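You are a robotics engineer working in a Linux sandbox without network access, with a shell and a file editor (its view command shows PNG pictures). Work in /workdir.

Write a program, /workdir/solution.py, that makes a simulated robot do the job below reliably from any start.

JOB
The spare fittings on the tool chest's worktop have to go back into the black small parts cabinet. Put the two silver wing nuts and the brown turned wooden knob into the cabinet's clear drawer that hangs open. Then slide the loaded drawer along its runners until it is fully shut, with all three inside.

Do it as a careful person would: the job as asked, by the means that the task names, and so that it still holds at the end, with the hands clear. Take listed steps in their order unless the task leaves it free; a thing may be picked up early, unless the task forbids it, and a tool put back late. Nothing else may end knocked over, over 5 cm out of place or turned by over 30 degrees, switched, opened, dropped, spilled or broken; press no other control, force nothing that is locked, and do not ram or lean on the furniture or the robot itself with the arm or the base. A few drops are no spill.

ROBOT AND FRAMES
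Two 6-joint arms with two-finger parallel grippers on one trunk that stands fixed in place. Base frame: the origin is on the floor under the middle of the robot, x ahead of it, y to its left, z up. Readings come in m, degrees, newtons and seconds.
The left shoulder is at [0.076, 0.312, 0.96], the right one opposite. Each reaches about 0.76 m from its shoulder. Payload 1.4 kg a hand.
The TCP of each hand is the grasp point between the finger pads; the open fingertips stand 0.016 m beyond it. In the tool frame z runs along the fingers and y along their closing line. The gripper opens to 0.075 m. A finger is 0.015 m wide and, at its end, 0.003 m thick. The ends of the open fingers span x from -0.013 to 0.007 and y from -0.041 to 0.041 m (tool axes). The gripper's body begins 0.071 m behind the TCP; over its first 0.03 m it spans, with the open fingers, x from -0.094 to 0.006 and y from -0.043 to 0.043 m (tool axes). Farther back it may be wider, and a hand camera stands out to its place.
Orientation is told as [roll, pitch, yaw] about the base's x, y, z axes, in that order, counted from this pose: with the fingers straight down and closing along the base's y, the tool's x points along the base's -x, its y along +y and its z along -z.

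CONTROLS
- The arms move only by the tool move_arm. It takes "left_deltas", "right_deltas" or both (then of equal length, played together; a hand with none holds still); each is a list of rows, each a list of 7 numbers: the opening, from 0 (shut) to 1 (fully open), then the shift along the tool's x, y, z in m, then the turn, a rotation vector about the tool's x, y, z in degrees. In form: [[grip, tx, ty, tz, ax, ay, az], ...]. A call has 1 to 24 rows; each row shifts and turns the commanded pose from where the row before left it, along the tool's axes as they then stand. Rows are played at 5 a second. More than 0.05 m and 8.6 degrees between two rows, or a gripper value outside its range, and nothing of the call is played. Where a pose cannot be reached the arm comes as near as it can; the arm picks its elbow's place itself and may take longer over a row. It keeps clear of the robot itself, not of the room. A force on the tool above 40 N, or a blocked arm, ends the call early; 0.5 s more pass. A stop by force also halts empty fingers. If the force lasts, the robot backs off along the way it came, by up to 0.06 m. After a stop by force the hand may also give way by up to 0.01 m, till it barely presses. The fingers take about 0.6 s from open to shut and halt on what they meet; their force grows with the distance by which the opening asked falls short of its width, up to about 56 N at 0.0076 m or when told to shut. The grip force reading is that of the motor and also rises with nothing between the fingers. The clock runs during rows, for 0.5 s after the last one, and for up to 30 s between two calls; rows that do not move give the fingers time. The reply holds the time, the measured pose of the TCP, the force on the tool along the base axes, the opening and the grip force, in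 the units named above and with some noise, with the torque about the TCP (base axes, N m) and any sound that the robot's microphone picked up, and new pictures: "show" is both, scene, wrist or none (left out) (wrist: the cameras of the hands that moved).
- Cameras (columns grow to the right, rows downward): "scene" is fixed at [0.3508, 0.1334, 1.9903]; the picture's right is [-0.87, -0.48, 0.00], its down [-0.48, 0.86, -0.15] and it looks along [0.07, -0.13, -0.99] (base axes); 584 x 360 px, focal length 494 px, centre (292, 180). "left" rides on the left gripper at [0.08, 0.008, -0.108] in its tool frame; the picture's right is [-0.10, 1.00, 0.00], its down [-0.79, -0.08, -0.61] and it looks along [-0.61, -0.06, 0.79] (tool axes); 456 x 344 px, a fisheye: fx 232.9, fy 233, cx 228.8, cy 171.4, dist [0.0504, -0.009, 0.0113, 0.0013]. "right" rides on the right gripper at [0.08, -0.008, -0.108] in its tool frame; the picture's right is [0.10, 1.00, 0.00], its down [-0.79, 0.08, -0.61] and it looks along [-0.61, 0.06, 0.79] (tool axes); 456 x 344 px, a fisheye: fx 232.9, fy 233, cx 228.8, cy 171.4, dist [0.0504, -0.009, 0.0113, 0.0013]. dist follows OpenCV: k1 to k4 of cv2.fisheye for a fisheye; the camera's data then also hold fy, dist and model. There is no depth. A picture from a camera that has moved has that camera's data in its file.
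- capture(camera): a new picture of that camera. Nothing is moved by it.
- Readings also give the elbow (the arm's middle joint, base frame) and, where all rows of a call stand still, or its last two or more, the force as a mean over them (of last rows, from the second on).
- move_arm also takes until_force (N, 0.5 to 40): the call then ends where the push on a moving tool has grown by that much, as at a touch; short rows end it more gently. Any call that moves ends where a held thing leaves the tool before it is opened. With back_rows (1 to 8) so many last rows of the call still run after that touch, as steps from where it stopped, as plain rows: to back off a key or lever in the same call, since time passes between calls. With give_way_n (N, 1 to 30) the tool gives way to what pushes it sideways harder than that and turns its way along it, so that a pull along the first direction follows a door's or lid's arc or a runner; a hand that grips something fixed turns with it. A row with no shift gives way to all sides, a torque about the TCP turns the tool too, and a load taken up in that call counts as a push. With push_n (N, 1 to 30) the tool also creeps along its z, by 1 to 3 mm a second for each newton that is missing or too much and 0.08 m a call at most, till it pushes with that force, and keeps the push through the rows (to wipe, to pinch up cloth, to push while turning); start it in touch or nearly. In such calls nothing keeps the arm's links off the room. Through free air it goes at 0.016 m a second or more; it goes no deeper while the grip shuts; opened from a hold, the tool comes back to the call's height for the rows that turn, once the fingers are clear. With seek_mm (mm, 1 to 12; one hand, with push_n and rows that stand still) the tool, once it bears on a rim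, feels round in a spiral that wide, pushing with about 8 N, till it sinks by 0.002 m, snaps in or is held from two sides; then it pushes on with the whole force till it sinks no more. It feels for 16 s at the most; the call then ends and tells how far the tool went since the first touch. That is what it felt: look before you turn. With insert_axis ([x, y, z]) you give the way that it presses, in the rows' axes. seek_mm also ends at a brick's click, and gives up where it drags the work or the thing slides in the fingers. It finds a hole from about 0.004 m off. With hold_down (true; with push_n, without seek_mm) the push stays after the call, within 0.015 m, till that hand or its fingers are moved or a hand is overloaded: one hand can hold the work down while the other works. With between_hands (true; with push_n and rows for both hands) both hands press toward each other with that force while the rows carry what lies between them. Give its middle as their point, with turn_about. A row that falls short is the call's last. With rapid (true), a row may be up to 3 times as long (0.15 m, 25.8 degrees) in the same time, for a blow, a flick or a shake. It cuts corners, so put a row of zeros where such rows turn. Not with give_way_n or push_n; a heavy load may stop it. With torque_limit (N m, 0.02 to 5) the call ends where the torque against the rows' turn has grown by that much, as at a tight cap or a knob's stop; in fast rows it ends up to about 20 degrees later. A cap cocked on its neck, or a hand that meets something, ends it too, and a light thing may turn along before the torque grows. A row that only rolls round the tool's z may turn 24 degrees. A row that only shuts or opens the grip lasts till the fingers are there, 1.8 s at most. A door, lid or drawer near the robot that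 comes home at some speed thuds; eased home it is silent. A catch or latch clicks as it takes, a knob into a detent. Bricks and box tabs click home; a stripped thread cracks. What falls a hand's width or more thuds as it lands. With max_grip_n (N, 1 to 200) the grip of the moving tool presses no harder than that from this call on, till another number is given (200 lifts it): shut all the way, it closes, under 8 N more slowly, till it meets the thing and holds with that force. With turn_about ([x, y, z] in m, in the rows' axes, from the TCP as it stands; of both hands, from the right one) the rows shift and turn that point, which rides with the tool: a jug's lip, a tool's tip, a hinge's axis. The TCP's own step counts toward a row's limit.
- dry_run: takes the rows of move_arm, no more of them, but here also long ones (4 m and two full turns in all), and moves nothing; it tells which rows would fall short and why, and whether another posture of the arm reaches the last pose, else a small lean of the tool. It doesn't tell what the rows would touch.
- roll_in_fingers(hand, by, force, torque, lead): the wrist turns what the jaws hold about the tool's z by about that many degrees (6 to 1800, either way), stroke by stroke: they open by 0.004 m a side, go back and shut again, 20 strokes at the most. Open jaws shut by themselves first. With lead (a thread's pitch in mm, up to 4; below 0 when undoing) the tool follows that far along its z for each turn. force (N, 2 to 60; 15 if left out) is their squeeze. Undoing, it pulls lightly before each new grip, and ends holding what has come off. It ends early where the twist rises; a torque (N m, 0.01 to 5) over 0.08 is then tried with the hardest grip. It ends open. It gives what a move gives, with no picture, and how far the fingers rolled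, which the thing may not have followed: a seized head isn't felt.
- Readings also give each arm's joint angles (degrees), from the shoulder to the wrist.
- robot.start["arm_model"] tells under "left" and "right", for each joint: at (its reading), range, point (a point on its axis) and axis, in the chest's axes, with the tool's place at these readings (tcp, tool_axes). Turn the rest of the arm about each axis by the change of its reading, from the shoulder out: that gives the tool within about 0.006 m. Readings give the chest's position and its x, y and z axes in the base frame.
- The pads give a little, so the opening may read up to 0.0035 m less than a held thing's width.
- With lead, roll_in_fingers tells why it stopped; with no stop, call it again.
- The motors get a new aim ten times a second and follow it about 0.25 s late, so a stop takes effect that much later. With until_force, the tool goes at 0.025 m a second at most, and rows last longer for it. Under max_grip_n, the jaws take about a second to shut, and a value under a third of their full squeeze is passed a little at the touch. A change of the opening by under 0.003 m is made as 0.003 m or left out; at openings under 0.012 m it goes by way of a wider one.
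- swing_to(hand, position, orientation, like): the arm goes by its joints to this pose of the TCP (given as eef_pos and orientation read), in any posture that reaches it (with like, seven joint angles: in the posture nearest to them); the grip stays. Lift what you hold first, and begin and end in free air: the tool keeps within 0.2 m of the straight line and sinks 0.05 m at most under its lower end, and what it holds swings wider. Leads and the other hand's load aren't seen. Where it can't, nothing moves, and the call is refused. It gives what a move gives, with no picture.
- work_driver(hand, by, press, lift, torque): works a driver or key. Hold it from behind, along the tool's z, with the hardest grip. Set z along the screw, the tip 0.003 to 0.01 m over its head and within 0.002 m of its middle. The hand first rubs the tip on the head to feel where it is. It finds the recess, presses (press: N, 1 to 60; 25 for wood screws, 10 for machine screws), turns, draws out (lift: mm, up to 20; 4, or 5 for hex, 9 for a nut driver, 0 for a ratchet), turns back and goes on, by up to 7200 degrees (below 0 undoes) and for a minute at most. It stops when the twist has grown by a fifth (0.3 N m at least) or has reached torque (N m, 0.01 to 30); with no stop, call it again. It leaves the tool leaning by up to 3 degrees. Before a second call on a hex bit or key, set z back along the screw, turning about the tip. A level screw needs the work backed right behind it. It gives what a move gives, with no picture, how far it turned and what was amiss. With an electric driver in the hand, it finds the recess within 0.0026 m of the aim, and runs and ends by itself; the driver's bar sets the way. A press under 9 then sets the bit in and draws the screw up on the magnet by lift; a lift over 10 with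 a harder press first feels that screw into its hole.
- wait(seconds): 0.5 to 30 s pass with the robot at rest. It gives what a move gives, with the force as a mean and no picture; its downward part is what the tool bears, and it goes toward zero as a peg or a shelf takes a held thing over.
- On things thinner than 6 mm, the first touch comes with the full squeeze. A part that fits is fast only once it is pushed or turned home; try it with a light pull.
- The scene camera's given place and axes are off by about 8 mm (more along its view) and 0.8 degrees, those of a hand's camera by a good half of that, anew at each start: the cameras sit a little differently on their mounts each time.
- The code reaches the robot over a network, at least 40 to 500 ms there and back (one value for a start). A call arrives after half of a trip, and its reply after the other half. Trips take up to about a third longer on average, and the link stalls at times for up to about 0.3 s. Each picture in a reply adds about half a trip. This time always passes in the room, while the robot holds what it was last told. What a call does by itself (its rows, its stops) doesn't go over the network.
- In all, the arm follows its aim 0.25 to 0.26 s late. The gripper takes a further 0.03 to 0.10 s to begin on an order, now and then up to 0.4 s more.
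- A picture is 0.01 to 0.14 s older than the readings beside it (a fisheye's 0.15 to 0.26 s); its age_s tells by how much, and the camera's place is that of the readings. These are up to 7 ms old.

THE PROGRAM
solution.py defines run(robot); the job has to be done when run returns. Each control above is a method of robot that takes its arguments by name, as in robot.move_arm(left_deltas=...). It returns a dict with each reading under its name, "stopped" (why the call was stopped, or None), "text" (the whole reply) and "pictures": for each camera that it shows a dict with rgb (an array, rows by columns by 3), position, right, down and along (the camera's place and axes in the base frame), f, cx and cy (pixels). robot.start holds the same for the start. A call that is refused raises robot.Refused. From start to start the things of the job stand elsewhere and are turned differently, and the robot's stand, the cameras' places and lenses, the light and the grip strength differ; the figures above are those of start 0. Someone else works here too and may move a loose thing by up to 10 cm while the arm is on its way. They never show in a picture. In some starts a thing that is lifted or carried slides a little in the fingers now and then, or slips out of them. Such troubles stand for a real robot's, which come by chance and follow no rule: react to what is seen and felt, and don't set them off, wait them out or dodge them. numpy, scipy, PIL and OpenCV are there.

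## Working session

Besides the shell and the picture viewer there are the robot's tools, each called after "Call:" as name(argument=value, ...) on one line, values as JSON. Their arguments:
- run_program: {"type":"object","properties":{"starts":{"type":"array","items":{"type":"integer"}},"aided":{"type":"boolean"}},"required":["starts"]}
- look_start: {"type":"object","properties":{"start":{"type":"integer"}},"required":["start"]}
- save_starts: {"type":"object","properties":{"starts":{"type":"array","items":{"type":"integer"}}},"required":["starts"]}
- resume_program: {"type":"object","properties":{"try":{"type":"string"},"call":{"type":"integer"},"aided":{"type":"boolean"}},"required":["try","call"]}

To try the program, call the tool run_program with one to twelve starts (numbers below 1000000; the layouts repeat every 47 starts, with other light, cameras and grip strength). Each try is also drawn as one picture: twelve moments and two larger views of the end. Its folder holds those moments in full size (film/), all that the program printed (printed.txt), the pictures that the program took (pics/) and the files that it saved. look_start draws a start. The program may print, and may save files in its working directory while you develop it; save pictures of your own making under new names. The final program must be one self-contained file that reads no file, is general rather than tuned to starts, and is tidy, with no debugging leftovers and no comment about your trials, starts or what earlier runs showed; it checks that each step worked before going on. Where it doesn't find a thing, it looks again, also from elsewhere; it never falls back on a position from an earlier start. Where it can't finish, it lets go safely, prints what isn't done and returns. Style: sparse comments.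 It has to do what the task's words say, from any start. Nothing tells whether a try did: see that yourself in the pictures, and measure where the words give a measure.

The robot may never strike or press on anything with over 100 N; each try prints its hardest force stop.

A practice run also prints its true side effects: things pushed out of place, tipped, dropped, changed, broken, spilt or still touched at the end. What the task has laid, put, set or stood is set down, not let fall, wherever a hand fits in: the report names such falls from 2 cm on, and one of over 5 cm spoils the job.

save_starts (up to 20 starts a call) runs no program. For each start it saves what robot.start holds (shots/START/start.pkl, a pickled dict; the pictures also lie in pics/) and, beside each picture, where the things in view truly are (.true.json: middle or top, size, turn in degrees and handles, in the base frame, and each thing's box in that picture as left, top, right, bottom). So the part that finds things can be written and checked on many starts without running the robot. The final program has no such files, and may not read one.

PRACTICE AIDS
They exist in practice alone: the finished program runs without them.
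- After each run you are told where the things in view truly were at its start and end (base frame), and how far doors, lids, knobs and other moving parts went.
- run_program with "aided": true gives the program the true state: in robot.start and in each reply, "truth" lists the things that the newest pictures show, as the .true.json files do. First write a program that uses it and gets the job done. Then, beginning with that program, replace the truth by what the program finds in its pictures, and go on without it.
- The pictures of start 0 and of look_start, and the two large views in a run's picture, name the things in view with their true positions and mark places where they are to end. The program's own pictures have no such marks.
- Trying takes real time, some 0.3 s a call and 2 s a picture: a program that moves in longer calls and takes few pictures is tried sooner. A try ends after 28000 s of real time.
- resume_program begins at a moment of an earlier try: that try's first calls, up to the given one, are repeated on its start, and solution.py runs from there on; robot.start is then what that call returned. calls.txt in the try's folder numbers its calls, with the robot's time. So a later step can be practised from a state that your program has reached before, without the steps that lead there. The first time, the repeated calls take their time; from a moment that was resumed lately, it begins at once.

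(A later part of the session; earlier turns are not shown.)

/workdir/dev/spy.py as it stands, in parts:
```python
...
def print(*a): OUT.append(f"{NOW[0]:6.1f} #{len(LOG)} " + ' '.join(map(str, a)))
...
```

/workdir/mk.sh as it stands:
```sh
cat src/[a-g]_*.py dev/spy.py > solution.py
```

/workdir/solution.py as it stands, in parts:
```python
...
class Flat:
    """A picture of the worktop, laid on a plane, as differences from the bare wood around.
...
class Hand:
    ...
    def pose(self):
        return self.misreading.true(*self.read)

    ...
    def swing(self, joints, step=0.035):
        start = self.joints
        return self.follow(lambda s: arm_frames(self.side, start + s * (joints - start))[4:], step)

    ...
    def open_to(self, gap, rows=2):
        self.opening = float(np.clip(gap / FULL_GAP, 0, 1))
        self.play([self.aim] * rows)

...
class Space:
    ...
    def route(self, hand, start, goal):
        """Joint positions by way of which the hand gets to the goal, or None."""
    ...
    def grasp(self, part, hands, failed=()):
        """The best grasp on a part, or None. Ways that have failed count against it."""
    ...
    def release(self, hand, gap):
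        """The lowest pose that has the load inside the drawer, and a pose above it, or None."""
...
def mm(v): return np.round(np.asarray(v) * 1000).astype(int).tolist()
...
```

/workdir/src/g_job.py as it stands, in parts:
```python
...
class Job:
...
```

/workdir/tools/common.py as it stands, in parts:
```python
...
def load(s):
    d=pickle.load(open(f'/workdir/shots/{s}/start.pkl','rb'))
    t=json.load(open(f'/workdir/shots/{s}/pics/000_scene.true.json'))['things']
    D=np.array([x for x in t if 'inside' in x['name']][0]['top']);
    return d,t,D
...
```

Call:
run_program(starts=[41,46,78,51,54,60], aided=true)

```text
start 41: the program ran to its end; ended at 181 s after 89 calls; force stops 0; side effects: none; picture: runs/016_start41/film.png
truly, at the start (base frame, m): wing nut middle [0.383, 0.243, 0.88], turned -73.0 degrees; bottom right small parts cabinet drawer inside top [0.717, 0.041, 0.882], turned -90.0 degrees; wing nut middle [0.423, 0.296, 0.88], turned 1.0 degrees; turned wooden knob middle [0.597, 0.302, 0.889], turned -166.0 degrees; bottom right small parts cabinet drawer middle [0.716, 0.041, 0.93], slid to 0.1248 (shut 0.0, open 0.125); eraser middle [0.45, 0.424, 0.876], turned -90.0 degrees; top tool chest drawer middle [0.576, 0.17, 0.744], slid to 0.0 (shut 0.0, open 0.445); ruler middle [0.28, 0.57, 0.851], turned 0.0 degrees; second tool chest drawer middle [0.576, 0.17, 0.609], slid to 0.0 (shut 0.0, open 0.445); wax tin lid middle [0.42, 0.68, 0.881], turned -90.0 degrees; wax tin middle [0.42, 0.68, 0.866], turned -90.0 degrees; sanding block middle [0.22, 0.64, 0.865], turned -10.0 degrees; bottom left small parts cabinet drawer middle [0.84, 0.299, 0.93], slid to 0.0 (shut 0.0, open 0.125)
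truly, at the end (base frame, m): wing nut middle [0.888, 0.03, 0.891], turned 175.0 degrees; bottom right small parts cabinet drawer inside top [0.842, 0.041, 0.882], turned -90.0 degrees; wing nut middle [0.851, 0.006, 0.888], turned 43.0 degrees; turned wooden knob middle [0.892, 0.01, 0.897], turned -61.0 degrees; bottom right small parts cabinet drawer middle [0.84, 0.041, 0.93], slid to -0.0 (shut 0.0, open 0.125); ruler middle [0.28, 0.57, 0.851], turned 0.0 degrees; sanding block middle [0.22, 0.64, 0.865], turned -10.0 degrees; eraser middle [0.45, 0.424, 0.876], turned -90.0 degrees; wax tin lid middle [0.42, 0.68, 0.881], turned -90.0 degrees; wax tin middle [0.42, 0.68, 0.866], turned -90.0 degrees; walnut panel middle [0.2, 0.86, 0.861], turned -93.0 degrees; leather strop middle [0.05, 0.795, 0.86], turned -90.0 degrees
truly, parts that move: bottom right small parts cabinet drawer slides from 0 (shut) to 125 (open) mm: 124.8 at the start, -0 to 124.8 on the way, -0 at the end; top tool chest drawer slides from 0 (shut) to 445 (open) mm: 0 at the start, 0 to 0 on the way, 0 at the end; second tool chest drawer slides from 0 (shut) to 445 (open) mm: 0 at the start, 0 to 0 on the way, 0 at the end; bottom left small parts cabinet drawer slides from 0 (shut) to 125 (open) mm: 0 at the start, 0 to 0 on the way, 0 at the end; top left small parts cabinet drawer slides from 0 (shut) to 125 (open) mm: 0 at the start, 0 to 0 on the way, 0 at the end; top middle small parts cabinet drawer slides from 0 (shut) to 125 (open) mm: 0 at the start, 0 to 0 on the way, 0 at the end; bottom middle small parts cabinet drawer slides from 0 (shut) to 125 (open) mm: 0 at the start, 0 to 0 on the way, 0 at the end; top right small parts cabinet drawer slides from 0 (shut) to 125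 (open) mm: 0 at the start, 0 to 0 on the way, 0 at the end
 180.5 #89 Done: the wing nuts and the knob are in the drawer, and it is shut.

start 46: the program ran to its end; ended at 163 s after 87 calls; force stops 0; side effects: none; picture: runs/016_start46/film.png
truly, at the start (base frame, m): wing nut middle [0.377, 0.065, 0.88], turned -164.0 degrees; bottom right small parts cabinet drawer inside top [0.717, -0.009, 0.882], turned -90.0 degrees; wing nut middle [0.474, -0.037, 0.88], turned -122.0 degrees; turned wooden knob middle [0.578, -0.081, 0.889], turned -28.0 degrees; bottom right small parts cabinet drawer middle [0.716, -0.009, 0.93], slid to 0.1248 (shut 0.0, open 0.125); eraser middle [0.45, 0.137, 0.876], turned -90.0 degrees; ruler middle [0.28, 0.52, 0.851], turned 0.0 degrees; top tool chest drawer middle [0.576, 0.12, 0.744], slid to 0.0 (shut 0.0, open 0.445); wax tin lid middle [0.42, 0.63, 0.881], turned -90.0 degrees; wax tin middle [0.42, 0.63, 0.866], turned -90.0 degrees; sanding block middle [0.22, 0.59, 0.865], turned -10.0 degrees; second tool chest drawer middle [0.576, 0.12, 0.609], slid to 0.0 (shut 0.0, open 0.445); cotton rag middle [0.652, 0.629, 0.851], its own corners [[0.513, 0.736, 0.851], [0.542, 0.498, 0.851], [0.782, 0.525, 0.851], [0.754, 0.763, 0.851]], 100% lying open
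truly, at the end (base frame, m): wing nut middle [0.858, 0.017, 0.891], turned 145.0 degrees; bottom right small parts cabinet drawer inside top [0.842, -0.009, 0.882], turned -90.0 degrees; turned wooden knob middle [0.893, 0.024, 0.897], turned -97.0 degrees; bottom right small parts cabinet drawer middle [0.84, -0.009, 0.93], slid to -0.0 (shut 0.0, open 0.125); ruler middle [0.28, 0.52, 0.851], turned 0.0 degrees; wax tin lid middle [0.42, 0.63, 0.881], turned -90.0 degrees; wax tin middle [0.42, 0.63, 0.866], turned -90.0 degrees; oil bottle cap middle [0.51, 0.77, 1.003], turned -90.0 degrees; eraser middle [0.45, 0.137, 0.876], turned -90.0 degrees; oil bottle middle [0.51, 0.77, 0.929], turned -90.0 degrees
truly, parts that move: bottom right small parts cabinet drawer slides from 0 (shut) to 125 (open) mm: 124.8 at the start, -0 to 124.8 on the way, -0 at the end; top tool chest drawer slides from 0 (shut) to 445 (open) mm: 0 at the start, 0 to 0 on the way, 0 at the end; second tool chest drawer slides from 0 (shut) to 445 (open) mm: 0 at the start, 0 to 0 on the way, 0 at the end; top left small parts cabinet drawer slides from 0 (shut) to 125 (open) mm: 0 at the start, 0 to 0 on the way, 0 at the end; top middle small parts cabinet drawer slides from 0 (shut) to 125 (open) mm: 0 at the start, 0 to 0 on the way, 0 at the end; bottom left small parts cabinet drawer slides from 0 (shut) to 125 (open) mm: 0 at the start, 0 to 0 on the way, 0 at the end; bottom middle small parts cabinet drawer slides from 0 (shut) to 125 (open) mm: 0 at the start, 0 to 0 on the way, 0 at the end; top right small parts cabinet drawer slides from 0 (shut) to 125 (open) mm: 0 at the start, 0 to 0 on the way, 0 at the end
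 155.4 #84 STOPPED stopped in row 2 (right hand): the force on the tool changed by as much as was asked; the commanded pose now lies on the row's line, as far along as the tool got ['play', 'push_drawer', 'new', 'work', 'run', 'run']
 162.6 #87 Done: the wing nuts and the knob are in the drawer, and it is shut.

start 78: the program ran to its end; ended at 197 s after 104 calls; force stops 0; side effects: none; picture: runs/016_start78/film.png
truly, at the start (base frame, m): wing nut middle [0.51, -0.07, 0.88], turned 50.0 degrees; bottom right small parts cabinet drawer inside top [0.667, 0.041, 0.882], turned -90.0 degrees; wing nut middle [0.414, -0.087, 0.88], turned -144.0 degrees; turned wooden knob middle [0.527, 0.054, 0.889], turned 33.0 degrees; bottom right small parts cabinet drawer middle [0.666, 0.041, 0.93], slid to 0.1248 (shut 0.0, open 0.125); ruler middle [0.23, 0.57, 0.851], turned 0.0 degrees; sanding block middle [0.17, 0.64, 0.865], turned -10.0 degrees; wax tin lid middle [0.37, 0.68, 0.881], turned -90.0 degrees; wax tin middle [0.37, 0.68, 0.866], turned -90.0 degrees; wood shaving middle [0.109, 0.717, 0.853], turned 39.0 degrees; wood shaving middle [0.285, 0.75, 0.852], turned 18.0 degrees; eraser middle [0.4, 0.178, 0.876], turned -90.0 degrees; oil bottle cap middle [0.46, 0.82, 1.003], turned -90.0 degrees; oil bottle middle [0.46, 0.82, 0.929], turned -90.0 degrees; walnut panel middle [0.15, 0.86, 0.861], turned -93.0 degrees
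truly, at the end (base frame, m): wing nut middle [0.782, 0.088, 0.888], turned -176.0 degrees; turned wooden knob middle [0.802, 0.026, 0.901], turned 41.0 degrees; bottom right small parts cabinet drawer middle [0.79, 0.041, 0.93], slid to -0.0 (shut 0.0, open 0.125); eraser middle [0.4, 0.178, 0.876], turned -90.0 degrees
truly, parts that move: bottom right small parts cabinet drawer slides from 0 (shut) to 125 (open) mm: 124.8 at the start, -0 to 124.8 on the way, -0 at the end; top tool chest drawer slides from 0 (shut) to 445 (open) mm: 0 at the start, 0 to 0 on the way, 0 at the end; top left small parts cabinet drawer slides from 0 (shut) to 125 (open) mm: 0 at the start, 0 to 0 on the way, 0 at the end; top middle small parts cabinet drawer slides from 0 (shut) to 125 (open) mm: 0 at the start, 0 to 0 on the way, 0 at the end; bottom left small parts cabinet drawer slides from 0 (shut) to 125 (open) mm: 0 at the start, 0 to 0 on the way, 0 at the end; bottom middle small parts cabinet drawer slides from 0 (shut) to 125 (open) mm: 0 at the start, 0 to 0 on the way, 0 at the end; top right small parts cabinet drawer slides from 0 (shut) to 125 (open) mm: 0 at the start, 0 to 0 on the way, 0 at the end; second tool chest drawer slides from 0 (shut) to 445 (open) mm: 0 at the start, 0 to 0 on the way, 0 at the end
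  41.8 #16 Trying again: the knob isn't where it was seen.
 197.3 #104 Done: the wing nuts and the knob are in the drawer, and it is shut.

start 51: the program ran to its end; ended at 200 s after 90 calls; force stops 0; side effects: none; picture: runs/016_start51/film.png
truly, at the start (base frame, m): wing nut middle [0.488, 0.128, 0.88], turned -132.0 degrees; bottom right small parts cabinet drawer inside top [0.717, 0.041, 0.882], turned -90.0 degrees; wing nut middle [0.572, 0.007, 0.88], turned -98.0 degrees; turned wooden knob middle [0.49, 0.038, 0.889], turned -55.0 degrees; bottom right small parts cabinet drawer middle [0.716, 0.041, 0.93], slid to 0.1248 (shut 0.0, open 0.125); eraser middle [0.508, 0.35, 0.876], turned -90.0 degrees; ruler middle [0.28, 0.57, 0.851], turned 0.0 degrees; top tool chest drawer middle [0.576, 0.17, 0.744], slid to 0.0 (shut 0.0, open 0.445); wax tin lid middle [0.42, 0.68, 0.881], turned -90.0 degrees; wax tin middle [0.42, 0.68, 0.866], turned -90.0 degrees; second tool chest drawer middle [0.576, 0.17, 0.609], slid to 0.0 (shut 0.0, open 0.445)
truly, at the end (base frame, m): wing nut middle [0.827, 0.051, 0.888], turned -140.0 degrees; bottom right small parts cabinet drawer inside top [0.842, 0.041, 0.882], turned -90.0 degrees; wing nut middle [0.822, 0.065, 0.892], turned -110.0 degrees; turned wooden knob middle [0.893, 0.008, 0.897], turned -134.0 degrees; bottom right small parts cabinet drawer middle [0.84, 0.041, 0.93], slid to -0.0 (shut 0.0, open 0.125); ruler middle [0.28, 0.57, 0.851], turned 0.0 degrees; eraser middle [0.508, 0.35, 0.876], turned -90.0 degrees
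truly, parts that move: bottom right small parts cabinet drawer slides from 0 (shut) to 125 (open) mm: 124.8 at the start, -0 to 124.8 on the way, -0 at the end; top tool chest drawer slides from 0 (shut) to 445 (open) mm: 0 at the start, 0 to 0 on the way, 0 at the end; second tool chest drawer slides from 0 (shut) to 445 (open) mm: 0 at the start, 0 to 0 on the way, 0 at the end; top left small parts cabinet drawer slides from 0 (shut) to 125 (open) mm: 0 at the start, 0 to 0 on the way, 0 at the end; top middle small parts cabinet drawer slides from 0 (shut) to 125 (open) mm: 0 at the start, 0 to 0 on the way, 0 at the end; bottom left small parts cabinet drawer slides from 0 (shut) to 125 (open) mm: 0 at the start, 0 to 0 on the way, 0 at the end; bottom middle small parts cabinet drawer slides from 0 (shut) to 125 (open) mm: 0 at the start, 0 to 0 on the way, 0 at the end; top right small parts cabinet drawer slides from 0 (shut) to 125 (open) mm: 0 at the start, 0 to 0 on the way, 0 at the end
 199.5 #90 Done: the wing nuts and the knob are in the drawer, and it is shut.

start 54: the program ran to its end; ended at 183 s after 97 calls; force stops 0; side effects: none; picture: runs/016_start54/film.png
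truly, at the start (base frame, m): wing nut middle [0.464, -0.032, 0.88], turned -162.0 degrees; bottom right small parts cabinet drawer inside top [0.667, -0.009, 0.882], turned -90.0 degrees; wing nut middle [0.411, -0.056, 0.88], turned 115.0 degrees; turned wooden knob middle [0.574, -0.126, 0.889], turned -18.0 degrees; bottom right small parts cabinet drawer middle [0.666, -0.009, 0.93], slid to 0.1248 (shut 0.0, open 0.125); ruler middle [0.23, 0.52, 0.851], turned 0.0 degrees; sanding block middle [0.17, 0.59, 0.865], turned -10.0 degrees; wax tin lid middle [0.37, 0.63, 0.881], turned -90.0 degrees; wax tin middle [0.37, 0.63, 0.866], turned -90.0 degrees; wood shaving middle [0.109, 0.667, 0.853], turned 39.0 degrees; wood shaving middle [0.285, 0.7, 0.852], turned 18.0 degrees; oil bottle cap middle [0.46, 0.77, 1.003], turned -90.0 degrees; walnut panel middle [0.15, 0.81, 0.861], turned -93.0 degrees; oil bottle middle [0.46, 0.77, 0.929], turned -90.0 degrees; eraser middle [0.4, 0.101, 0.876], turned -90.0 degrees; leather strop middle [0.0, 0.745, 0.86], turned -90.0 degrees
truly, at the end (base frame, m): wing nut middle [0.794, -0.005, 0.892], turned -155.0 degrees; bottom right small parts cabinet drawer inside top [0.792, -0.009, 0.882], turned -90.0 degrees; wing nut middle [0.779, 0.032, 0.887], turned -66.0 degrees; turned wooden knob middle [0.825, 0.011, 0.901], turned -1.0 degrees; bottom right small parts cabinet drawer middle [0.79, -0.009, 0.93], slid to -0.0 (shut 0.0, open 0.125); ruler middle [0.23, 0.52, 0.851], turned 0.0 degrees; sanding block middle [0.17, 0.59, 0.865], turned -10.0 degrees; wax tin lid middle [0.37, 0.63, 0.881], turned -90.0 degrees; wax tin middle [0.37, 0.63, 0.866], turned -90.0 degrees; oil bottle middle [0.46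, 0.77, 0.929], turned -90.0 degrees; leather strop middle [0.0, 0.745, 0.86], turned -90.0 degrees; eraser middle [0.4, 0.101, 0.876], turned -90.0 degrees
truly, parts that move: bottom right small parts cabinet drawer slides from 0 (shut) to 125 (open) mm: 124.8 at the start, -0 to 124.8 on the way, -0 at the end; top tool chest drawer slides from 0 (shut) to 445 (open) mm: 0 at the start, 0 to 0 on the way, 0 at the end; top left small parts cabinet drawer slides from 0 (shut) to 125 (open) mm: 0 at the start, 0 to 0 on the way, 0 at the end; top middle small parts cabinet drawer slides from 0 (shut) to 125 (open) mm: 0 at the start, 0 to 0 on the way, 0 at the end; bottom left small parts cabinet drawer slides from 0 (shut) to 125 (open) mm: 0 at the start, 0 to 0 on the way, 0 at the end; bottom middle small parts cabinet drawer slides from 0 (shut) to 125 (open) mm: 0 at the start, 0 to 0 on the way, 0 at the end; top right small parts cabinet drawer slides from 0 (shut) to 125 (open) mm: 0 at the start, 0 to 0 on the way, 0 at the end; second tool chest drawer slides from 0 (shut) to 445 (open) mm: 0 at the start, 0 to 0 on the way, 0 at the end
 182.7 #97 Done: the wing nuts and the knob are in the drawer, and it is shut.

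start 60: the program ran to its end; ended at 210 s after 104 calls; force stops 0; side effects: none; picture: runs/016_start60/film.png
truly, at the start (base frame, m): wing nut middle [0.451, 0.096, 0.88], turned 117.0 degrees; bottom right small parts cabinet drawer inside top [0.717, -0.009, 0.882], turned -90.0 degrees; wing nut middle [0.542, 0.19, 0.88], turned 14.0 degrees; turned wooden knob middle [0.504, -0.01, 0.889], turned -85.0 degrees; bottom right small parts cabinet drawer middle [0.716, -0.009, 0.93], slid to 0.1248 (shut 0.0, open 0.125); eraser middle [0.45, 0.337, 0.876], turned -90.0 degrees; ruler middle [0.28, 0.52, 0.851], turned 0.0 degrees; sanding block middle [0.22, 0.59, 0.865], turned -10.0 degrees; wax tin lid middle [0.42, 0.63, 0.881], turned -90.0 degrees; top tool chest drawer middle [0.576, 0.12, 0.744], slid to 0.0 (shut 0.0, open 0.445); wax tin middle [0.42, 0.63, 0.866], turned -90.0 degrees; second tool chest drawer middle [0.576, 0.12, 0.609], slid to 0.0 (shut 0.0, open 0.445)
truly, at the end (base frame, m): wing nut middle [0.832, -0.019, 0.891], turned 127.0 degrees; bottom right small parts cabinet drawer inside top [0.842, -0.009, 0.882], turned -90.0 degrees; wing nut middle [0.854, -0.016, 0.887], turned -104.0 degrees; turned wooden knob middle [0.897, -0.015, 0.897], turned -126.0 degrees; bottom right small parts cabinet drawer middle [0.84, -0.009, 0.93], slid to -0.0 (shut 0.0, open 0.125); ruler middle [0.28, 0.52, 0.851], turned 0.0 degrees; sanding block middle [0.22, 0.59, 0.865], turned -10.0 degrees; eraser middle [0.45, 0.337, 0.876], turned -90.0 degrees; wax tin lid middle [0.42, 0.63, 0.881], turned -90.0 degrees; wax tin middle [0.42, 0.63, 0.866], turned -90.0 degrees; oil bottle middle [0.51,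 0.77, 0.929], turned -90.0 degrees
truly, parts that move: bottom right small parts cabinet drawer slides from 0 (shut) to 125 (open) mm: 124.8 at the start, -0 to 124.8 on the way, -0 at the end; top tool chest drawer slides from 0 (shut) to 445 (open) mm: 0 at the start, 0 to 0 on the way, 0 at the end; second tool chest drawer slides from 0 (shut) to 445 (open) mm: 0 at the start, 0 to 0 on the way, 0 at the end; top left small parts cabinet drawer slides from 0 (shut) to 125 (open) mm: 0 at the start, 0 to 0 on the way, 0 at the end; bottom left small parts cabinet drawer slides from 0 (shut) to 125 (open) mm: 0 at the start, 0 to 0 on the way, 0 at the end; top middle small parts cabinet drawer slides from 0 (shut) to 125 (open) mm: 0 at the start, 0 to 0 on the way, 0 at the end; bottom middle small parts cabinet drawer slides from 0 (shut) to 125 (open) mm: 0 at the start, 0 to 0 on the way, 0 at the end; top right small parts cabinet drawer slides from 0 (shut) to 125 (open) mm: 0 at the start, 0 to 0 on the way, 0 at the end
  39.2 #18 Trying again: the knob isn't where it was seen.
 209.4 #104 Done: the wing nuts and the knob are in the drawer, and it is shut.
```

```bash
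cd /workdir && cat > tools/check.py <<'EOF'
"""per run: things truly in the drawer / outside at the last scan before the push (aided runs)"""
import pickle,sys,glob,numpy as np
for d in sorted(glob.glob(f'runs/{sys.argv[1]}*')):
    L=pickle.load(open(d+'/log.pkl','rb'));T=None;best=0
    for who,n,k,r in L:
        if r.get('pictures') and r.get('truth'):
            D=[t for t in r['truth'] if 'inside' in t['name']]
            if D: c=np.array(D[0]['top'])
            ins=[t['name'][-4:] for t in r['truth'] if t['name'] in('wing nut','turned wooden knob') and abs(t['centre'][0]-c[0])<0.076 and abs(t['centre'][1]-c[1])<0.06 and t['centre'][2]<0.92]
            best=max(best,len(ins))
    o=open(d+'/out.txt').read().split('\n')
    print(d[5:],'inside',best,[l.split()[-1][0] for l in o if 'changed ' in l and 'STOP' not in l],[(l.split()[3],float(l.split()[5]),l.split('miss')[1].split('lead')[0].replace(' ','')) for l in o if 'GRIP' in l])
EOF
python3 tools/check.py 016; cut -c1-150 runs/016_start78/out.txt | grep -v plan | head -40
```

```text
016_start41 inside 3 ['T', 'T', 'T'] [('knob', 0.0153, '[1,0,-2]'), ('nut', 0.0116, '[-1,0,0]'), ('nut', 0.0116, '[0,0,1]')]
016_start46 inside 3 ['T', 'T', 'T'] [('knob', 0.0152, '[0,0,-1]'), ('nut', 0.0115, '[1,-1,-1]'), ('nut', 0.0115, '[-1,0,-1]')]
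016_start51 inside 3 ['T', 'T', 'T'] [('knob', 0.0153, '[0,1,-2]'), ('nut', 0.0114, '[-1,2,1]'), ('nut', 0.0114, '[-1,1,0]')]
016_start54 inside 3 ['T', 'T', 'T'] [('nut', 0.0116, '[-2,-1,1]'), ('knob', 0.0151, '[0,0,0]'), ('nut', 0.0114, '[2,-2,1]')]
016_start60 inside 3 ['T', 'T', 'T'] [('knob', 0.015, '[0,-1,-1]'), ('nut', 0.0115, '[0,1,0]'), ('nut', 0.0115, '[-3,-1,2]')]
016_start78 inside 3 ['T', 'T', 'T'] [('nut', 0.0115, '[0,1,0]'), ('knob', 0.015, '[1,-1,0]'), ('nut', 0.0115, '[0,-1,-3]')]
   7.3 #4   sees knob [527, 54] 0 s0.95; other [401, 180] 90 s1.00; nut [414, -85] 36 s0.83; nut [510, -69] 48 s0.81
  15.6 #6   look left 208 0.93 u2.2 [410, 299, 1075] err [-6, -1, 7] [-1.4 -2.6  1.5]
  15.6 #6   sees knob [525, 56] 0 s0.99; other [401, 171] 90 s1.00
  25.0 #9   look right 209 0.90 u2.7 [410, 44, 1080] err [-8, 8, 9] [ 1.8 -3.7 -0.8]
  25.0 #9   sees knob [527, 52] 0 s0.98; other [400, 186] 90 s1.00
  25.0 #9 furniture [720, 170, 870] 0.12077984027204458 -0.129 0.125 [np.float64(1.0), np.float64(1.0)]
  35.5 #12   look left 206 0.94 u1.1 [492, 61, 1001] err [-3, -4, 4] [-2.6 -1.3  1. ]
  35.5 #12   sees knob [527, 53] 0 s0.99
  39.2 #15   look left 194 0.98 u1.2 [509, 52, 941] err [-3, -4, 4] [-2.5 -1.2  0.6]
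  39.2 #15   sees knob [554, 104] 0 s0.98
  41.8 #16 Trying again: the knob isn't where it was seen.
  49.4 #19   sees knob [556, 106] 0 s0.95; other [401, 180] 90 s1.00; nut [414, -85] 36 s0.83; nut [510, -69] 48 s0.82
  49.4 #19 MISSING {'nut': 2, 'knob': 1} out 0.125
  53.8 #21   look right 64 0.75 u1.0 [404, -92, 965] err [-4, 6, 0] [ 0.3 -4.  -0.6]
  53.8 #21   sees nut [413, -88] 36 s0.89
  57.2 #24   look right 60 0.70 u1.2 [405, -90, 916] err [-5, 8, 1] [ 0.3 -4.  -0.5]
  57.2 #24   sees nut [411, -88] 36 s0.90
  61.7 #27 GRIP nut gap 0.0115 miss [0, 1, 0] lead [0, -2, -6] F [0.5 0.6 2.1]
  70.8 #31   look right 162 0.73 u1.2 [647, 42, 1068] err [-15, 6, 12] [ 1.9 -2.9 -1.2]
  78.8 #37 heard thud
  86.9 #41   sees knob [556, 106] 0 s0.96; other [401, 180] 90 s1.00; nut [510, -69] 48 s0.82
  86.9 #41 changed True
  86.9 #41 MISSING {'nut': 1, 'knob': 1} out 0.125
  92.7 #43   look left 224 0.94 u0.7 [509, 118, 998] err [-4, -1, 7] [-2.3 -1.4  0.4]
  92.7 #43   sees knob [554, 105] 0 s1.00
  97.3 #47   look left 189 0.91 u1.2 [533, 108, 940] err [-4, -2, 6] [-2.2 -1.5  0.1]
  97.3 #47   sees knob [553, 106] 0 s0.99
 101.9 #50 GRIP knob gap 0.015 miss [1, -1, 0] lead [1, 1, -5] F [-1.6  0.3  1.2]
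 110.1 #54   look left 88 0.99 u1.0 [650, 38, 1088] err [-7, -2, 8] [-2.  -1.5 -0.3]
 125.5 #62   sees other [401, 180] 90 s1.00; nut [510, -70] 48 s0.82
 125.5 #62 changed True
 125.5 #62 MISSING {'nut': 1, 'knob': 0} out 0.125
 129.5 #64   look right 42 0.40 u0.6 [492, -93, 979] err [-6, 6, 1] [-0.1 -3.6 -0.6]
 129.5 #64   sees nut [506, -70] 48 s0.90
 135.0 #69   look right 31 0.41 u0.2 [497, -80, 916] err [-6, 6, 1] [-0.  -3.6 -0.8]
 135.0 #69   sees nut [505, -73] 54 s0.91
 142.4 #75 GRIP nut gap 0.0115 miss [0, -1, -3] lead [0, 1, 4] F [ 3.7  1.6 -0.6]
 151.9 #79   look right 173 0.78 u1.0 [654, 35, 1070] err [-14, 4, 14] [ 2.  -3.  -1.5]
 157.9 #83 heard thud
 165.8 #87   sees other [401, 180] 90 s1.00
```

```bash
cd /workdir && sed -i '/self.robot.wait(seconds=2)/d' src/g_job.py && cat > dev/fault.py <<'EOF'
FAULTS = {'knob': 2, 'nut': 1}
_things = Flat.things
Flat.things = lambda s: [t for t in _things(s) if t.kind != 'nut' or s.eye[2] < 0.6]
_drop = Job.drop_in
def drop_in(self, grasp):
    hand = grasp.hand
    if FAULTS[grasp.part.kind]:
        FAULTS[grasp.part.kind] -= 1
        above = self.space.release(hand, 0.03)[1]
        stop = self.space.route(hand, hand.joints, above)[0]
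        hand.swing(hand.joints + 0.3 * (stop - hand.joints))
        print('FAULT at', mm(hand.pose[0])); hand.open_to(0.05); hand.open_to(0)
    _drop(self, grasp)
Job.drop_in = drop_in
EOF
sh mk.sh && cat dev/fault.py >> solution.py && python3 -c "import solution" && OMP_NUM_THREADS=1 python3 tools/fake.py 0 3 0.01 v
```

```text
0 ok 217 22 (0.005, 195) 9 ['slip nut [-0.361 -0.023] False 99', 'Trying again: the nut has slipped out.', 'Trying again: the nut has slipped out.', 'Done: the wing nuts and the knob are in the drawer, and it is shut.']
1 ok 205 22 (0.004, 186) 8 ['Trying again: the nut has slipped out.', 'slip nut [-0.28  -0.016] False 228', 'Trying again: the nut has slipped out.', 'Done: the wing nuts and the knob are in the drawer, and it is shut.']
2 ok 197 23 (0.004, 177) 7 ['moved knob [-0.199 -0.196] 131', "Trying again: the knob isn't where it was seen.", 'Trying again: the knob has slipped out.', 'Trying again: the nut has slipped out.', 'Done: the wing nuts and the knob are in the drawer, and it is shut.']
```

Call:
run_program(starts=[49,56,63,70], aided=true)

```text
start 49: the program ran to its end; ended at 743 s after 336 calls; force stops 0; side effects: none; picture: runs/017_start49/film.png
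truly, at the start (base frame, m): wing nut middle [0.516, 0.061, 0.88], turned -18.0 degrees; bottom right small parts cabinet drawer inside top [0.717, -0.009, 0.882], turned -90.0 degrees; wing nut middle [0.527, 0.111, 0.88], turned -63.0 degrees; turned wooden knob middle [0.531, -0.02, 0.889], turned 131.0 degrees; bottom right small parts cabinet drawer middle [0.716, -0.009, 0.93], slid to 0.1248 (shut 0.0, open 0.125); eraser middle [0.418, 0.3, 0.876], turned -90.0 degrees; ruler middle [0.28, 0.52, 0.851], turned 0.0 degrees; sanding block middle [0.22, 0.59, 0.865], turned -10.0 degrees; wax tin lid middle [0.42, 0.63, 0.881], turned -90.0 degrees; wax tin middle [0.42, 0.63, 0.866], turned -90.0 degrees; top tool chest drawer middle [0.576, 0.12, 0.744], slid to 0.0 (shut 0.0, open 0.445); second tool chest drawer middle [0.576, 0.12, 0.609], slid to 0.0 (shut 0.0, open 0.445)
truly, at the end (base frame, m): wing nut middle [0.685, -0.03, 0.887], turned -79.0 degrees; bottom right small parts cabinet drawer inside top [0.718, -0.009, 0.882], turned -90.0 degrees; wing nut middle [0.729, 0.081, 0.875], turned 130.0 degrees; turned wooden knob middle [0.758, -0.039, 0.901], turned 47.0 degrees; bottom right small parts cabinet drawer middle [0.717, -0.009, 0.93], slid to 0.1239 (shut 0.0, open 0.125); ruler middle [0.28, 0.52, 0.851], turned 0.0 degrees; sanding block middle [0.22, 0.59, 0.865], turned -10.0 degrees; eraser middle [0.418, 0.3, 0.876], turned -90.0 degrees; wax tin lid middle [0.42, 0.63, 0.881], turned -90.0 degrees; wax tin middle [0.42, 0.63, 0.866], turned -90.0 degrees; walnut panel middle [0.2, 0.81, 0.861], turned -93.0 degrees; leather strop middle [0.05, 0.745, 0.86], turned -90.0 degrees; pencil middle [0.295, 0.85, 0.854], turned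 -86.0 degrees; oil bottle middle [0.51, 0.77, 0.929], turned -90.0 degrees
truly, parts that move: bottom right small parts cabinet drawer slides from 0 (shut) to 125 (open) mm: 124.8 at the start, 123.9 to 124.8 on the way, 123.9 at the end; top tool chest drawer slides from 0 (shut) to 445 (open) mm: 0 at the start, 0 to 0 on the way, 0 at the end; second tool chest drawer slides from 0 (shut) to 445 (open) mm: 0 at the start, 0 to 0 on the way, 0 at the end; top left small parts cabinet drawer slides from 0 (shut) to 125 (open) mm: 0 at the start, 0 to 0 on the way, 0 at the end; top middle small parts cabinet drawer slides from 0 (shut) to 125 (open) mm: 0 at the start, 0 to 0 on the way, 0 at the end; bottom left small parts cabinet drawer slides from 0 (shut) to 125 (open) mm: 0 at the start, 0 to 0 on the way, 0 at the end; bottom middle small parts cabinet drawer slides from 0 (shut) to 125 (open) mm: 0 at the start, 0 to 0 on the way, 0 at the end; top right small parts cabinet drawer slides from 0 (shut) to 125 (open) mm: 0 at the start, 0 to 0 on the way, 0 at the end
  51.5 #22 Trying again: the knob has slipped out.
  88.8 #40 Trying again: the knob has slipped out.
 171.2 #79 Trying again: the nut has slipped out.
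 256.2 #118 Trying again: the hand doesn't get round the nut.
 291.6 #136 Trying again: the fingers shut beside the nut.
 324.7 #152 Trying again: the fingers shut beside the nut.
 423.5 #192 Trying again: the nut isn't where it was seen.
 483.4 #221 Trying again: the fingers shut beside the nut.
 527.4 #243 Trying again: the fingers shut beside the nut.
 626.0 #291 Trying again: the fingers shut beside the nut.
 681.8 #312 Trying again: what is left can't be reached.
 742.8 #336 Not done: not all parts could be put into the drawer. Outside the drawer: 1 wing nut(s) and 0 knob; the drawer isn't shut.

start 56: the program ran to its end; ended at 509 s after 224 calls; force stops 0; side effects: none; picture: runs/017_start56/film.png
truly, at the start (base frame, m): wing nut middle [0.566, 0.09, 0.88], turned 178.0 degrees; bottom right small parts cabinet drawer inside top [0.717, -0.009, 0.882], turned -90.0 degrees; wing nut middle [0.459, 0.04, 0.88], turned 125.0 degrees; turned wooden knob middle [0.466, -0.056, 0.889], turned 172.0 degrees; bottom right small parts cabinet drawer middle [0.716, -0.009, 0.93], slid to 0.1248 (shut 0.0, open 0.125); eraser middle [0.45, 0.158, 0.876], turned -90.0 degrees; ruler middle [0.28, 0.52, 0.851], turned 0.0 degrees; sanding block middle [0.22, 0.59, 0.865], turned -10.0 degrees; wax tin lid middle [0.42, 0.63, 0.881], turned -90.0 degrees; wax tin middle [0.42, 0.63, 0.866], turned -90.0 degrees; top tool chest drawer middle [0.576, 0.12, 0.744], slid to 0.0 (shut 0.0, open 0.445); second tool chest drawer middle [0.576, 0.12, 0.609], slid to 0.0 (shut 0.0, open 0.445)
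truly, at the end (base frame, m): wing nut middle [0.702, -0.017, 0.891], turned 172.0 degrees; bottom right small parts cabinet drawer inside top [0.717, -0.009, 0.882], turned -90.0 degrees; wing nut middle [0.629, -0.029, 0.875], turned 116.0 degrees; turned wooden knob middle [0.73, 0.004, 0.897], turned 105.0 degrees; bottom right small parts cabinet drawer middle [0.716, -0.009, 0.93], slid to 0.1244 (shut 0.0, open 0.125); ruler middle [0.28, 0.52, 0.851], turned 0.0 degrees; wax tin lid middle [0.42, 0.63, 0.881], turned -90.0 degrees; wax tin middle [0.42, 0.63, 0.866], turned -90.0 degrees; eraser middle [0.45, 0.158, 0.876], turned -90.0 degrees; oil bottle middle [0.51, 0.77, 0.929], turned -90.0 degrees
truly, parts that move: bottom right small parts cabinet drawer slides from 0 (shut) to 125 (open) mm: 124.8 at the start, 124.4 to 124.8 on the way, 124.4 at the end; top tool chest drawer slides from 0 (shut) to 445 (open) mm: 0 at the start, 0 to 0 on the way, 0 at the end; second tool chest drawer slides from 0 (shut) to 445 (open) mm: 0 at the start, 0 to 0 on the way, 0 at the end; top left small parts cabinet drawer slides from 0 (shut) to 125 (open) mm: 0 at the start, 0 to 0 on the way, 0 at the end; top middle small parts cabinet drawer slides from 0 (shut) to 125 (open) mm: 0 at the start, 0 to 0 on the way, 0 at the end; bottom left small parts cabinet drawer slides from 0 (shut) to 125 (open) mm: 0 at the start, 0 to 0 on the way, 0 at the end; bottom middle small parts cabinet drawer slides from 0 (shut) to 125 (open) mm: 0 at the start, 0 to 0 on the way, 0 at the end; top right small parts cabinet drawer slides from 0 (shut) to 125 (open) mm: 0 at the start, 0 to 0 on the way, 0 at the end
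  50.9 #24 Trying again: the knob has slipped out.
  79.5 #41 Trying again: the knob has slipped out.
 150.1 #79 Trying again: the nut has slipped out.
 209.1 #109 Trying again: what is left can't be reached.
 284.6 #138 Trying again: the hand doesn't get round the nut.
 299.5 #143 Trying again: what is left can't be reached.
 377.0 #174 Trying again: the hand doesn't get round the nut.
 395.4 #181 Trying again: what is left can't be reached.
 434.0 #197 Trying again: the nut isn't where it was seen.
 508.8 #224 Not done: not all parts could be put into the drawer. Outside the drawer: 1 wing nut(s) and 0 knob; the drawer isn't shut.

start 63: the program ran to its end; ended at 709 s after 333 calls; force stops 0; side effects: none; picture: runs/017_start63/film.png
truly, at the start (base frame, m): wing nut middle [0.578, 0.042, 0.88], turned 159.0 degrees; bottom right small parts cabinet drawer inside top [0.717, -0.009, 0.882], turned -90.0 degrees; wing nut middle [0.403, -0.019, 0.88], turned 71.0 degrees; turned wooden knob middle [0.454, -0.155, 0.889], turned 77.0 degrees; bottom right small parts cabinet drawer middle [0.716, -0.009, 0.93], slid to 0.1248 (shut 0.0, open 0.125); eraser middle [0.45, 0.146, 0.876], turned -90.0 degrees; ruler middle [0.28, 0.52, 0.851], turned 0.0 degrees; sanding block middle [0.22, 0.59, 0.865], turned -10.0 degrees; wax tin lid middle [0.42, 0.63, 0.881], turned -90.0 degrees; wax tin middle [0.42, 0.63, 0.866], turned -90.0 degrees; top tool chest drawer middle [0.576, 0.12, 0.744], slid to 0.0 (shut 0.0, open 0.445); second tool chest drawer middle [0.576, 0.12, 0.609], slid to 0.0 (shut 0.0, open 0.445)
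truly, at the end (base frame, m): wing nut middle [0.779, -0.048, 0.891], turned 68.0 degrees; bottom right small parts cabinet drawer inside top [0.718, -0.009, 0.882], turned -90.0 degrees; wing nut middle [0.768, -0.045, 0.887], turned 79.0 degrees; turned wooden knob middle [0.546, -0.096, 0.886], turned 147.0 degrees; bottom right small parts cabinet drawer middle [0.717, -0.009, 0.93], slid to 0.1239 (shut 0.0, open 0.125); ruler middle [0.28, 0.52, 0.851], turned 0.0 degrees; wax tin lid middle [0.42, 0.63, 0.881], turned -90.0 degrees; wax tin middle [0.42, 0.63, 0.866], turned -90.0 degrees; eraser middle [0.45, 0.146, 0.876], turned -90.0 degrees; oil bottle middle [0.51, 0.77, 0.929], turned -90.0 degrees
truly, parts that move: bottom right small parts cabinet drawer slides from 0 (shut) to 125 (open) mm: 124.8 at the start, 123.9 to 124.8 on the way, 123.9 at the end; top tool chest drawer slides from 0 (shut) to 445 (open) mm: 0 at the start, 0 to 0 on the way, 0 at the end; second tool chest drawer slides from 0 (shut) to 445 (open) mm: 0 at the start, 0 to 0 on the way, 0 at the end; top left small parts cabinet drawer slides from 0 (shut) to 125 (open) mm: 0 at the start, 0 to 0 on the way, 0 at the end; top middle small parts cabinet drawer slides from 0 (shut) to 125 (open) mm: 0 at the start, 0 to 0 on the way, 0 at the end; bottom left small parts cabinet drawer slides from 0 (shut) to 125 (open) mm: 0 at the start, 0 to 0 on the way, 0 at the end; bottom middle small parts cabinet drawer slides from 0 (shut) to 125 (open) mm: 0 at the start, 0 to 0 on the way, 0 at the end; top right small parts cabinet drawer slides from 0 (shut) to 125 (open) mm: 0 at the start, 0 to 0 on the way, 0 at the end
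  58.2 #25 Trying again: the knob has slipped out.
  83.7 #39 Trying again: the hand doesn't get round the knob.
 112.7 #54 Trying again: the hand doesn't get round the knob.
 147.2 #74 Trying again: the hand doesn't get round the knob.
 188.0 #91 Trying again: the nut has slipped out.
 420.6 #196 Trying again: the hand doesn't get round the knob.
 452.4 #214 Trying again: the hand doesn't get round the knob.
 485.4 #233 Trying again: the hand doesn't get round the knob.
 580.3 #271 Trying again: the hand doesn't get round the knob.
 611.5 #288 Trying again: the hand doesn't get round the knob.
 645.0 #309 Trying again: the hand doesn't get round the knob.
 708.2 #333 Not done: not all parts could be put into the drawer. Outside the drawer: 0 wing nut(s) and 1 knob; the drawer isn't shut.

start 70: the program ran to its end; ended at 279 s after 142 calls; force stops 0; side effects: none; picture: runs/017_start70/film.png
truly, at the start (base frame, m): wing nut middle [0.361, 0.242, 0.88], turned 75.0 degrees; bottom right small parts cabinet drawer inside top [0.717, -0.009, 0.882], turned -90.0 degrees; wing nut middle [0.449, 0.227, 0.88], turned -115.0 degrees; turned wooden knob middle [0.536, 0.022, 0.889], turned 13.0 degrees; bottom right small parts cabinet drawer middle [0.716, -0.009, 0.93], slid to 0.1248 (shut 0.0, open 0.125); eraser middle [0.45, 0.394, 0.876], turned -90.0 degrees; ruler middle [0.28, 0.52, 0.851], turned 0.0 degrees; wax tin lid middle [0.42, 0.63, 0.881], turned -90.0 degrees; wax tin middle [0.42, 0.63, 0.866], turned -90.0 degrees; top tool chest drawer middle [0.576, 0.12, 0.744], slid to 0.0 (shut 0.0, open 0.445); second tool chest drawer middle [0.576, 0.12, 0.609], slid to 0.0 (shut 0.0, open 0.445)
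truly, at the end (base frame, m): wing nut middle [0.834, -0.021, 0.888], turned -64.0 degrees; bottom right small parts cabinet drawer inside top [0.842, -0.009, 0.882], turned -90.0 degrees; wing nut middle [0.826, -0.044, 0.887], turned 33.0 degrees; turned wooden knob middle [0.791, -0.011, 0.897], turned 112.0 degrees; bottom right small parts cabinet drawer middle [0.84, -0.009, 0.93], slid to -0.0 (shut 0.0, open 0.125); ruler middle [0.28, 0.52, 0.851], turned 0.0 degrees; eraser middle [0.45, 0.394, 0.876], turned -90.0 degrees; wax tin middle [0.42, 0.63, 0.866], turned -90.0 degrees; oil bottle middle [0.51, 0.77, 0.929], turned -90.0 degrees
truly, parts that move: bottom right small parts cabinet drawer slides from 0 (shut) to 125 (open) mm: 124.8 at the start, -0 to 124.8 on the way, -0 at the end; top tool chest drawer slides from 0 (shut) to 445 (open) mm: 0 at the start, 0 to 0 on the way, 0 at the end; second tool chest drawer slides from 0 (shut) to 445 (open) mm: 0 at the start, 0 to 0 on the way, 0 at the end; top left small parts cabinet drawer slides from 0 (shut) to 125 (open) mm: 0 at the start, 0 to 0 on the way, 0 at the end; top middle small parts cabinet drawer slides from 0 (shut) to 125 (open) mm: 0 at the start, 0 to 0 on the way, 0 at the end; bottom left small parts cabinet drawer slides from 0 (shut) to 125 (open) mm: 0 at the start, 0 to 0 on the way, 0 at the end; bottom middle small parts cabinet drawer slides from 0 (shut) to 125 (open) mm: 0 at the start, 0 to 0 on the way, 0 at the end; top right small parts cabinet drawer slides from 0 (shut) to 125 (open) mm: 0 at the start, 0 to 0 on the way, 0 at the end
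  56.9 #25 Trying again: the knob has slipped out.
  87.5 #41 Trying again: the knob has slipped out.
 158.8 #80 Trying again: the nut has slipped out.
 278.7 #142 Done: the wing nuts and the knob are in the drawer, and it is shut.
```

```bash
cd /workdir && cut -c1-175 runs/017_start63/out.txt | sed -n '14,60p' | grep -v "look \(left\|right\)"; python3 tools/flats.py runs/017_start63 $(grep -A0 "sees" runs/017_start63/out.txt | awk '{print substr($2,2)}' | awk '$1>25 && $1<54' | head -6 | tr '\n' ' ')
```

```text
  49.2 #21 GRIP knob gap 0.0149 miss [-1, 0, -2] lead [0, 0, 3] F [4.2 0.3 0.5]
  55.0 #23 FAULT at [496, -140, 1010]
  56.5 #24 heard thud
  58.2 #25 Trying again: the knob has slipped out.
  61.4 #27   sees knob(lying) [557, -106] 31 s0.92; other [463, 140] 91 s1.00; nut [592, 37] 157 s0.85; nut [417, -27] 73 s0.81
  61.4 #27 changed False
  61.4 #27 MISSING {'nut': 2, 'knob': 1} out 0.125
  61.4 #27 plan knob(lying) [557, -106] 31 s0.92 (('right', 0), 'room', 42, 'cost', 0.1, 'back', 0.09, [21.0, 41.0, 42.0, 66.0, 4.0, -9.0])
  66.4 #29   sees knob [553, -104] 1 s0.97
  66.4 #29 plan knob [553, -104] 1 s0.97 (('right', 0), 'room', 46, 'cost', 0.2, 'back', 0.075, [22.0, 42.0, 39.0, 69.0, 1.0, -2.0])
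  69.2 #31   sees knob [554, -104] 1 s0.96
  73.5 #34   sees knob(lying) [551, -106] 1 s0.96
  76.7 #35 plan knob(lying) [552, -106] 1 s0.97 (('right', 0), 'room', 34, 'cost', 0.2, 'back', 0.09, [23.0, 42.0, 42.0, 67.0, -9.0, 20.0])
  79.2 #37   sees knob(lying) [552, -107] 46 s0.94
  79.2 #37 plan knob(lying) [552, -107] 46 s0.97 (('right', 0), 'room', 35, 'cost', 0.2, 'back', 0.09, [20.0, 41.0, 41.0, 68.0, 10.0, -24.0])
  83.7 #39   sees knob [554, -104] 1 s0.96
  83.7 #39 plan knob [554, -104] 1 s0.97 (('right', 0), 'room', 45, 'cost', 0.2, 'back', 0.075, [21.0, 42.0, 38.0, 70.0, 1.0, -2.0])
  83.7 #39 Trying again: the hand doesn't get round the knob.
  88.7 #41   sees knob(lying) [557, -106] 31 s0.92; other [463, 140] 91 s1.00; nut [592, 37] 157 s0.86; nut [417, -27] 73 s0.81
  88.7 #41 MISSING {'nut': 2, 'knob': 1} out 0.125
  88.7 #41 plan knob(lying) [557, -106] 31 s0.92 (('right', 0), 'room', 42, 'cost', 0.1, 'back', 0.09, [21.0, 41.0, 42.0, 66.0, 4.0, -9.0])
  93.6 #43   sees knob [554, -103] 1 s0.97
  93.6 #43 plan knob [554, -103] 1 s0.97 (('right', 0), 'room', 44, 'cost', 0.2, 'back', 0.075, [22.0, 42.0, 38.0, 70.0, 1.0, -2.0])
  96.5 #45   sees knob [555, -104] 1 s0.96; nut [596, 34] 31 s0.73
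 102.2 #49   sees knob(lying) [552, -105] 1 s0.96
 105.8 #50 plan knob(lying) [553, -105] 1 s0.97 (('right', 0), 'room', 33, 'cost', 0.2, 'back', 0.09, [23.0, 41.0, 41.0, 67.0, -9.0, 20.0])
 108.3 #52   sees knob(lying) [553, -106] 46 s0.94
 108.3 #52 plan knob(lying) [553, -106] 46 s0.97 (('right', 0), 'room', 34, 'cost', 0.2, 'back', 0.09, [20.0, 41.0, 41.0, 68.0, 10.0, -24.0])
 112.7 #54   sees knob [555, -103] 1 s0.96
 112.7 #54 plan knob [555, -103] 1 s0.97 (('right', 0), 'room', 44, 'cost', 0.2, 'back', 0.075, [22.0, 42.0, 38.0, 70.0, 1.0, -2.0])
 112.7 #54 Trying again: the hand doesn't get round the knob.
 117.7 #56   sees knob(lying) [557, -106] 31 s0.92; other [463, 140] 91 s1.00; nut [592, 37] 157 s0.86; nut [417, -27] 73 s0.81
 117.7 #56 MISSING {'nut': 2, 'knob': 1} out 0.125
 117.7 #56 plan knob(lying) [557, -106] 31 s0.92 (('right', 0), 'room', 42, 'cost', 0.1, 'back', 0.09, [21.0, 41.0, 42.0, 66.0, 4.0, -9.0])
 122.6 #58   sees knob [555, -102] 1 s0.96
 122.6 #58 plan knob [555, -102] 1 s0.96 (('right', 0), 'room', 43, 'cost', 0.2, 'back', 0.075, [22.0, 41.0, 37.0, 70.0, 1.0, -2.0])
27 ['knob(lying) [ 557 -106] 31 s0.92', 'other [463 140] 91 s1.00', 'nut [592  37] 157 s0.85', 'nut [417 -27] 73 s0.81']
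29 ['knob [ 553 -104] 1 s0.97']
31 ['knob [ 554 -104] 1 s0.96']
34 ['knob(lying) [ 551 -106] 1 s0.96']
37 ['knob(lying) [ 552 -107] 46 s0.94']
39 ['knob [ 554 -104] 1 s0.96']
```

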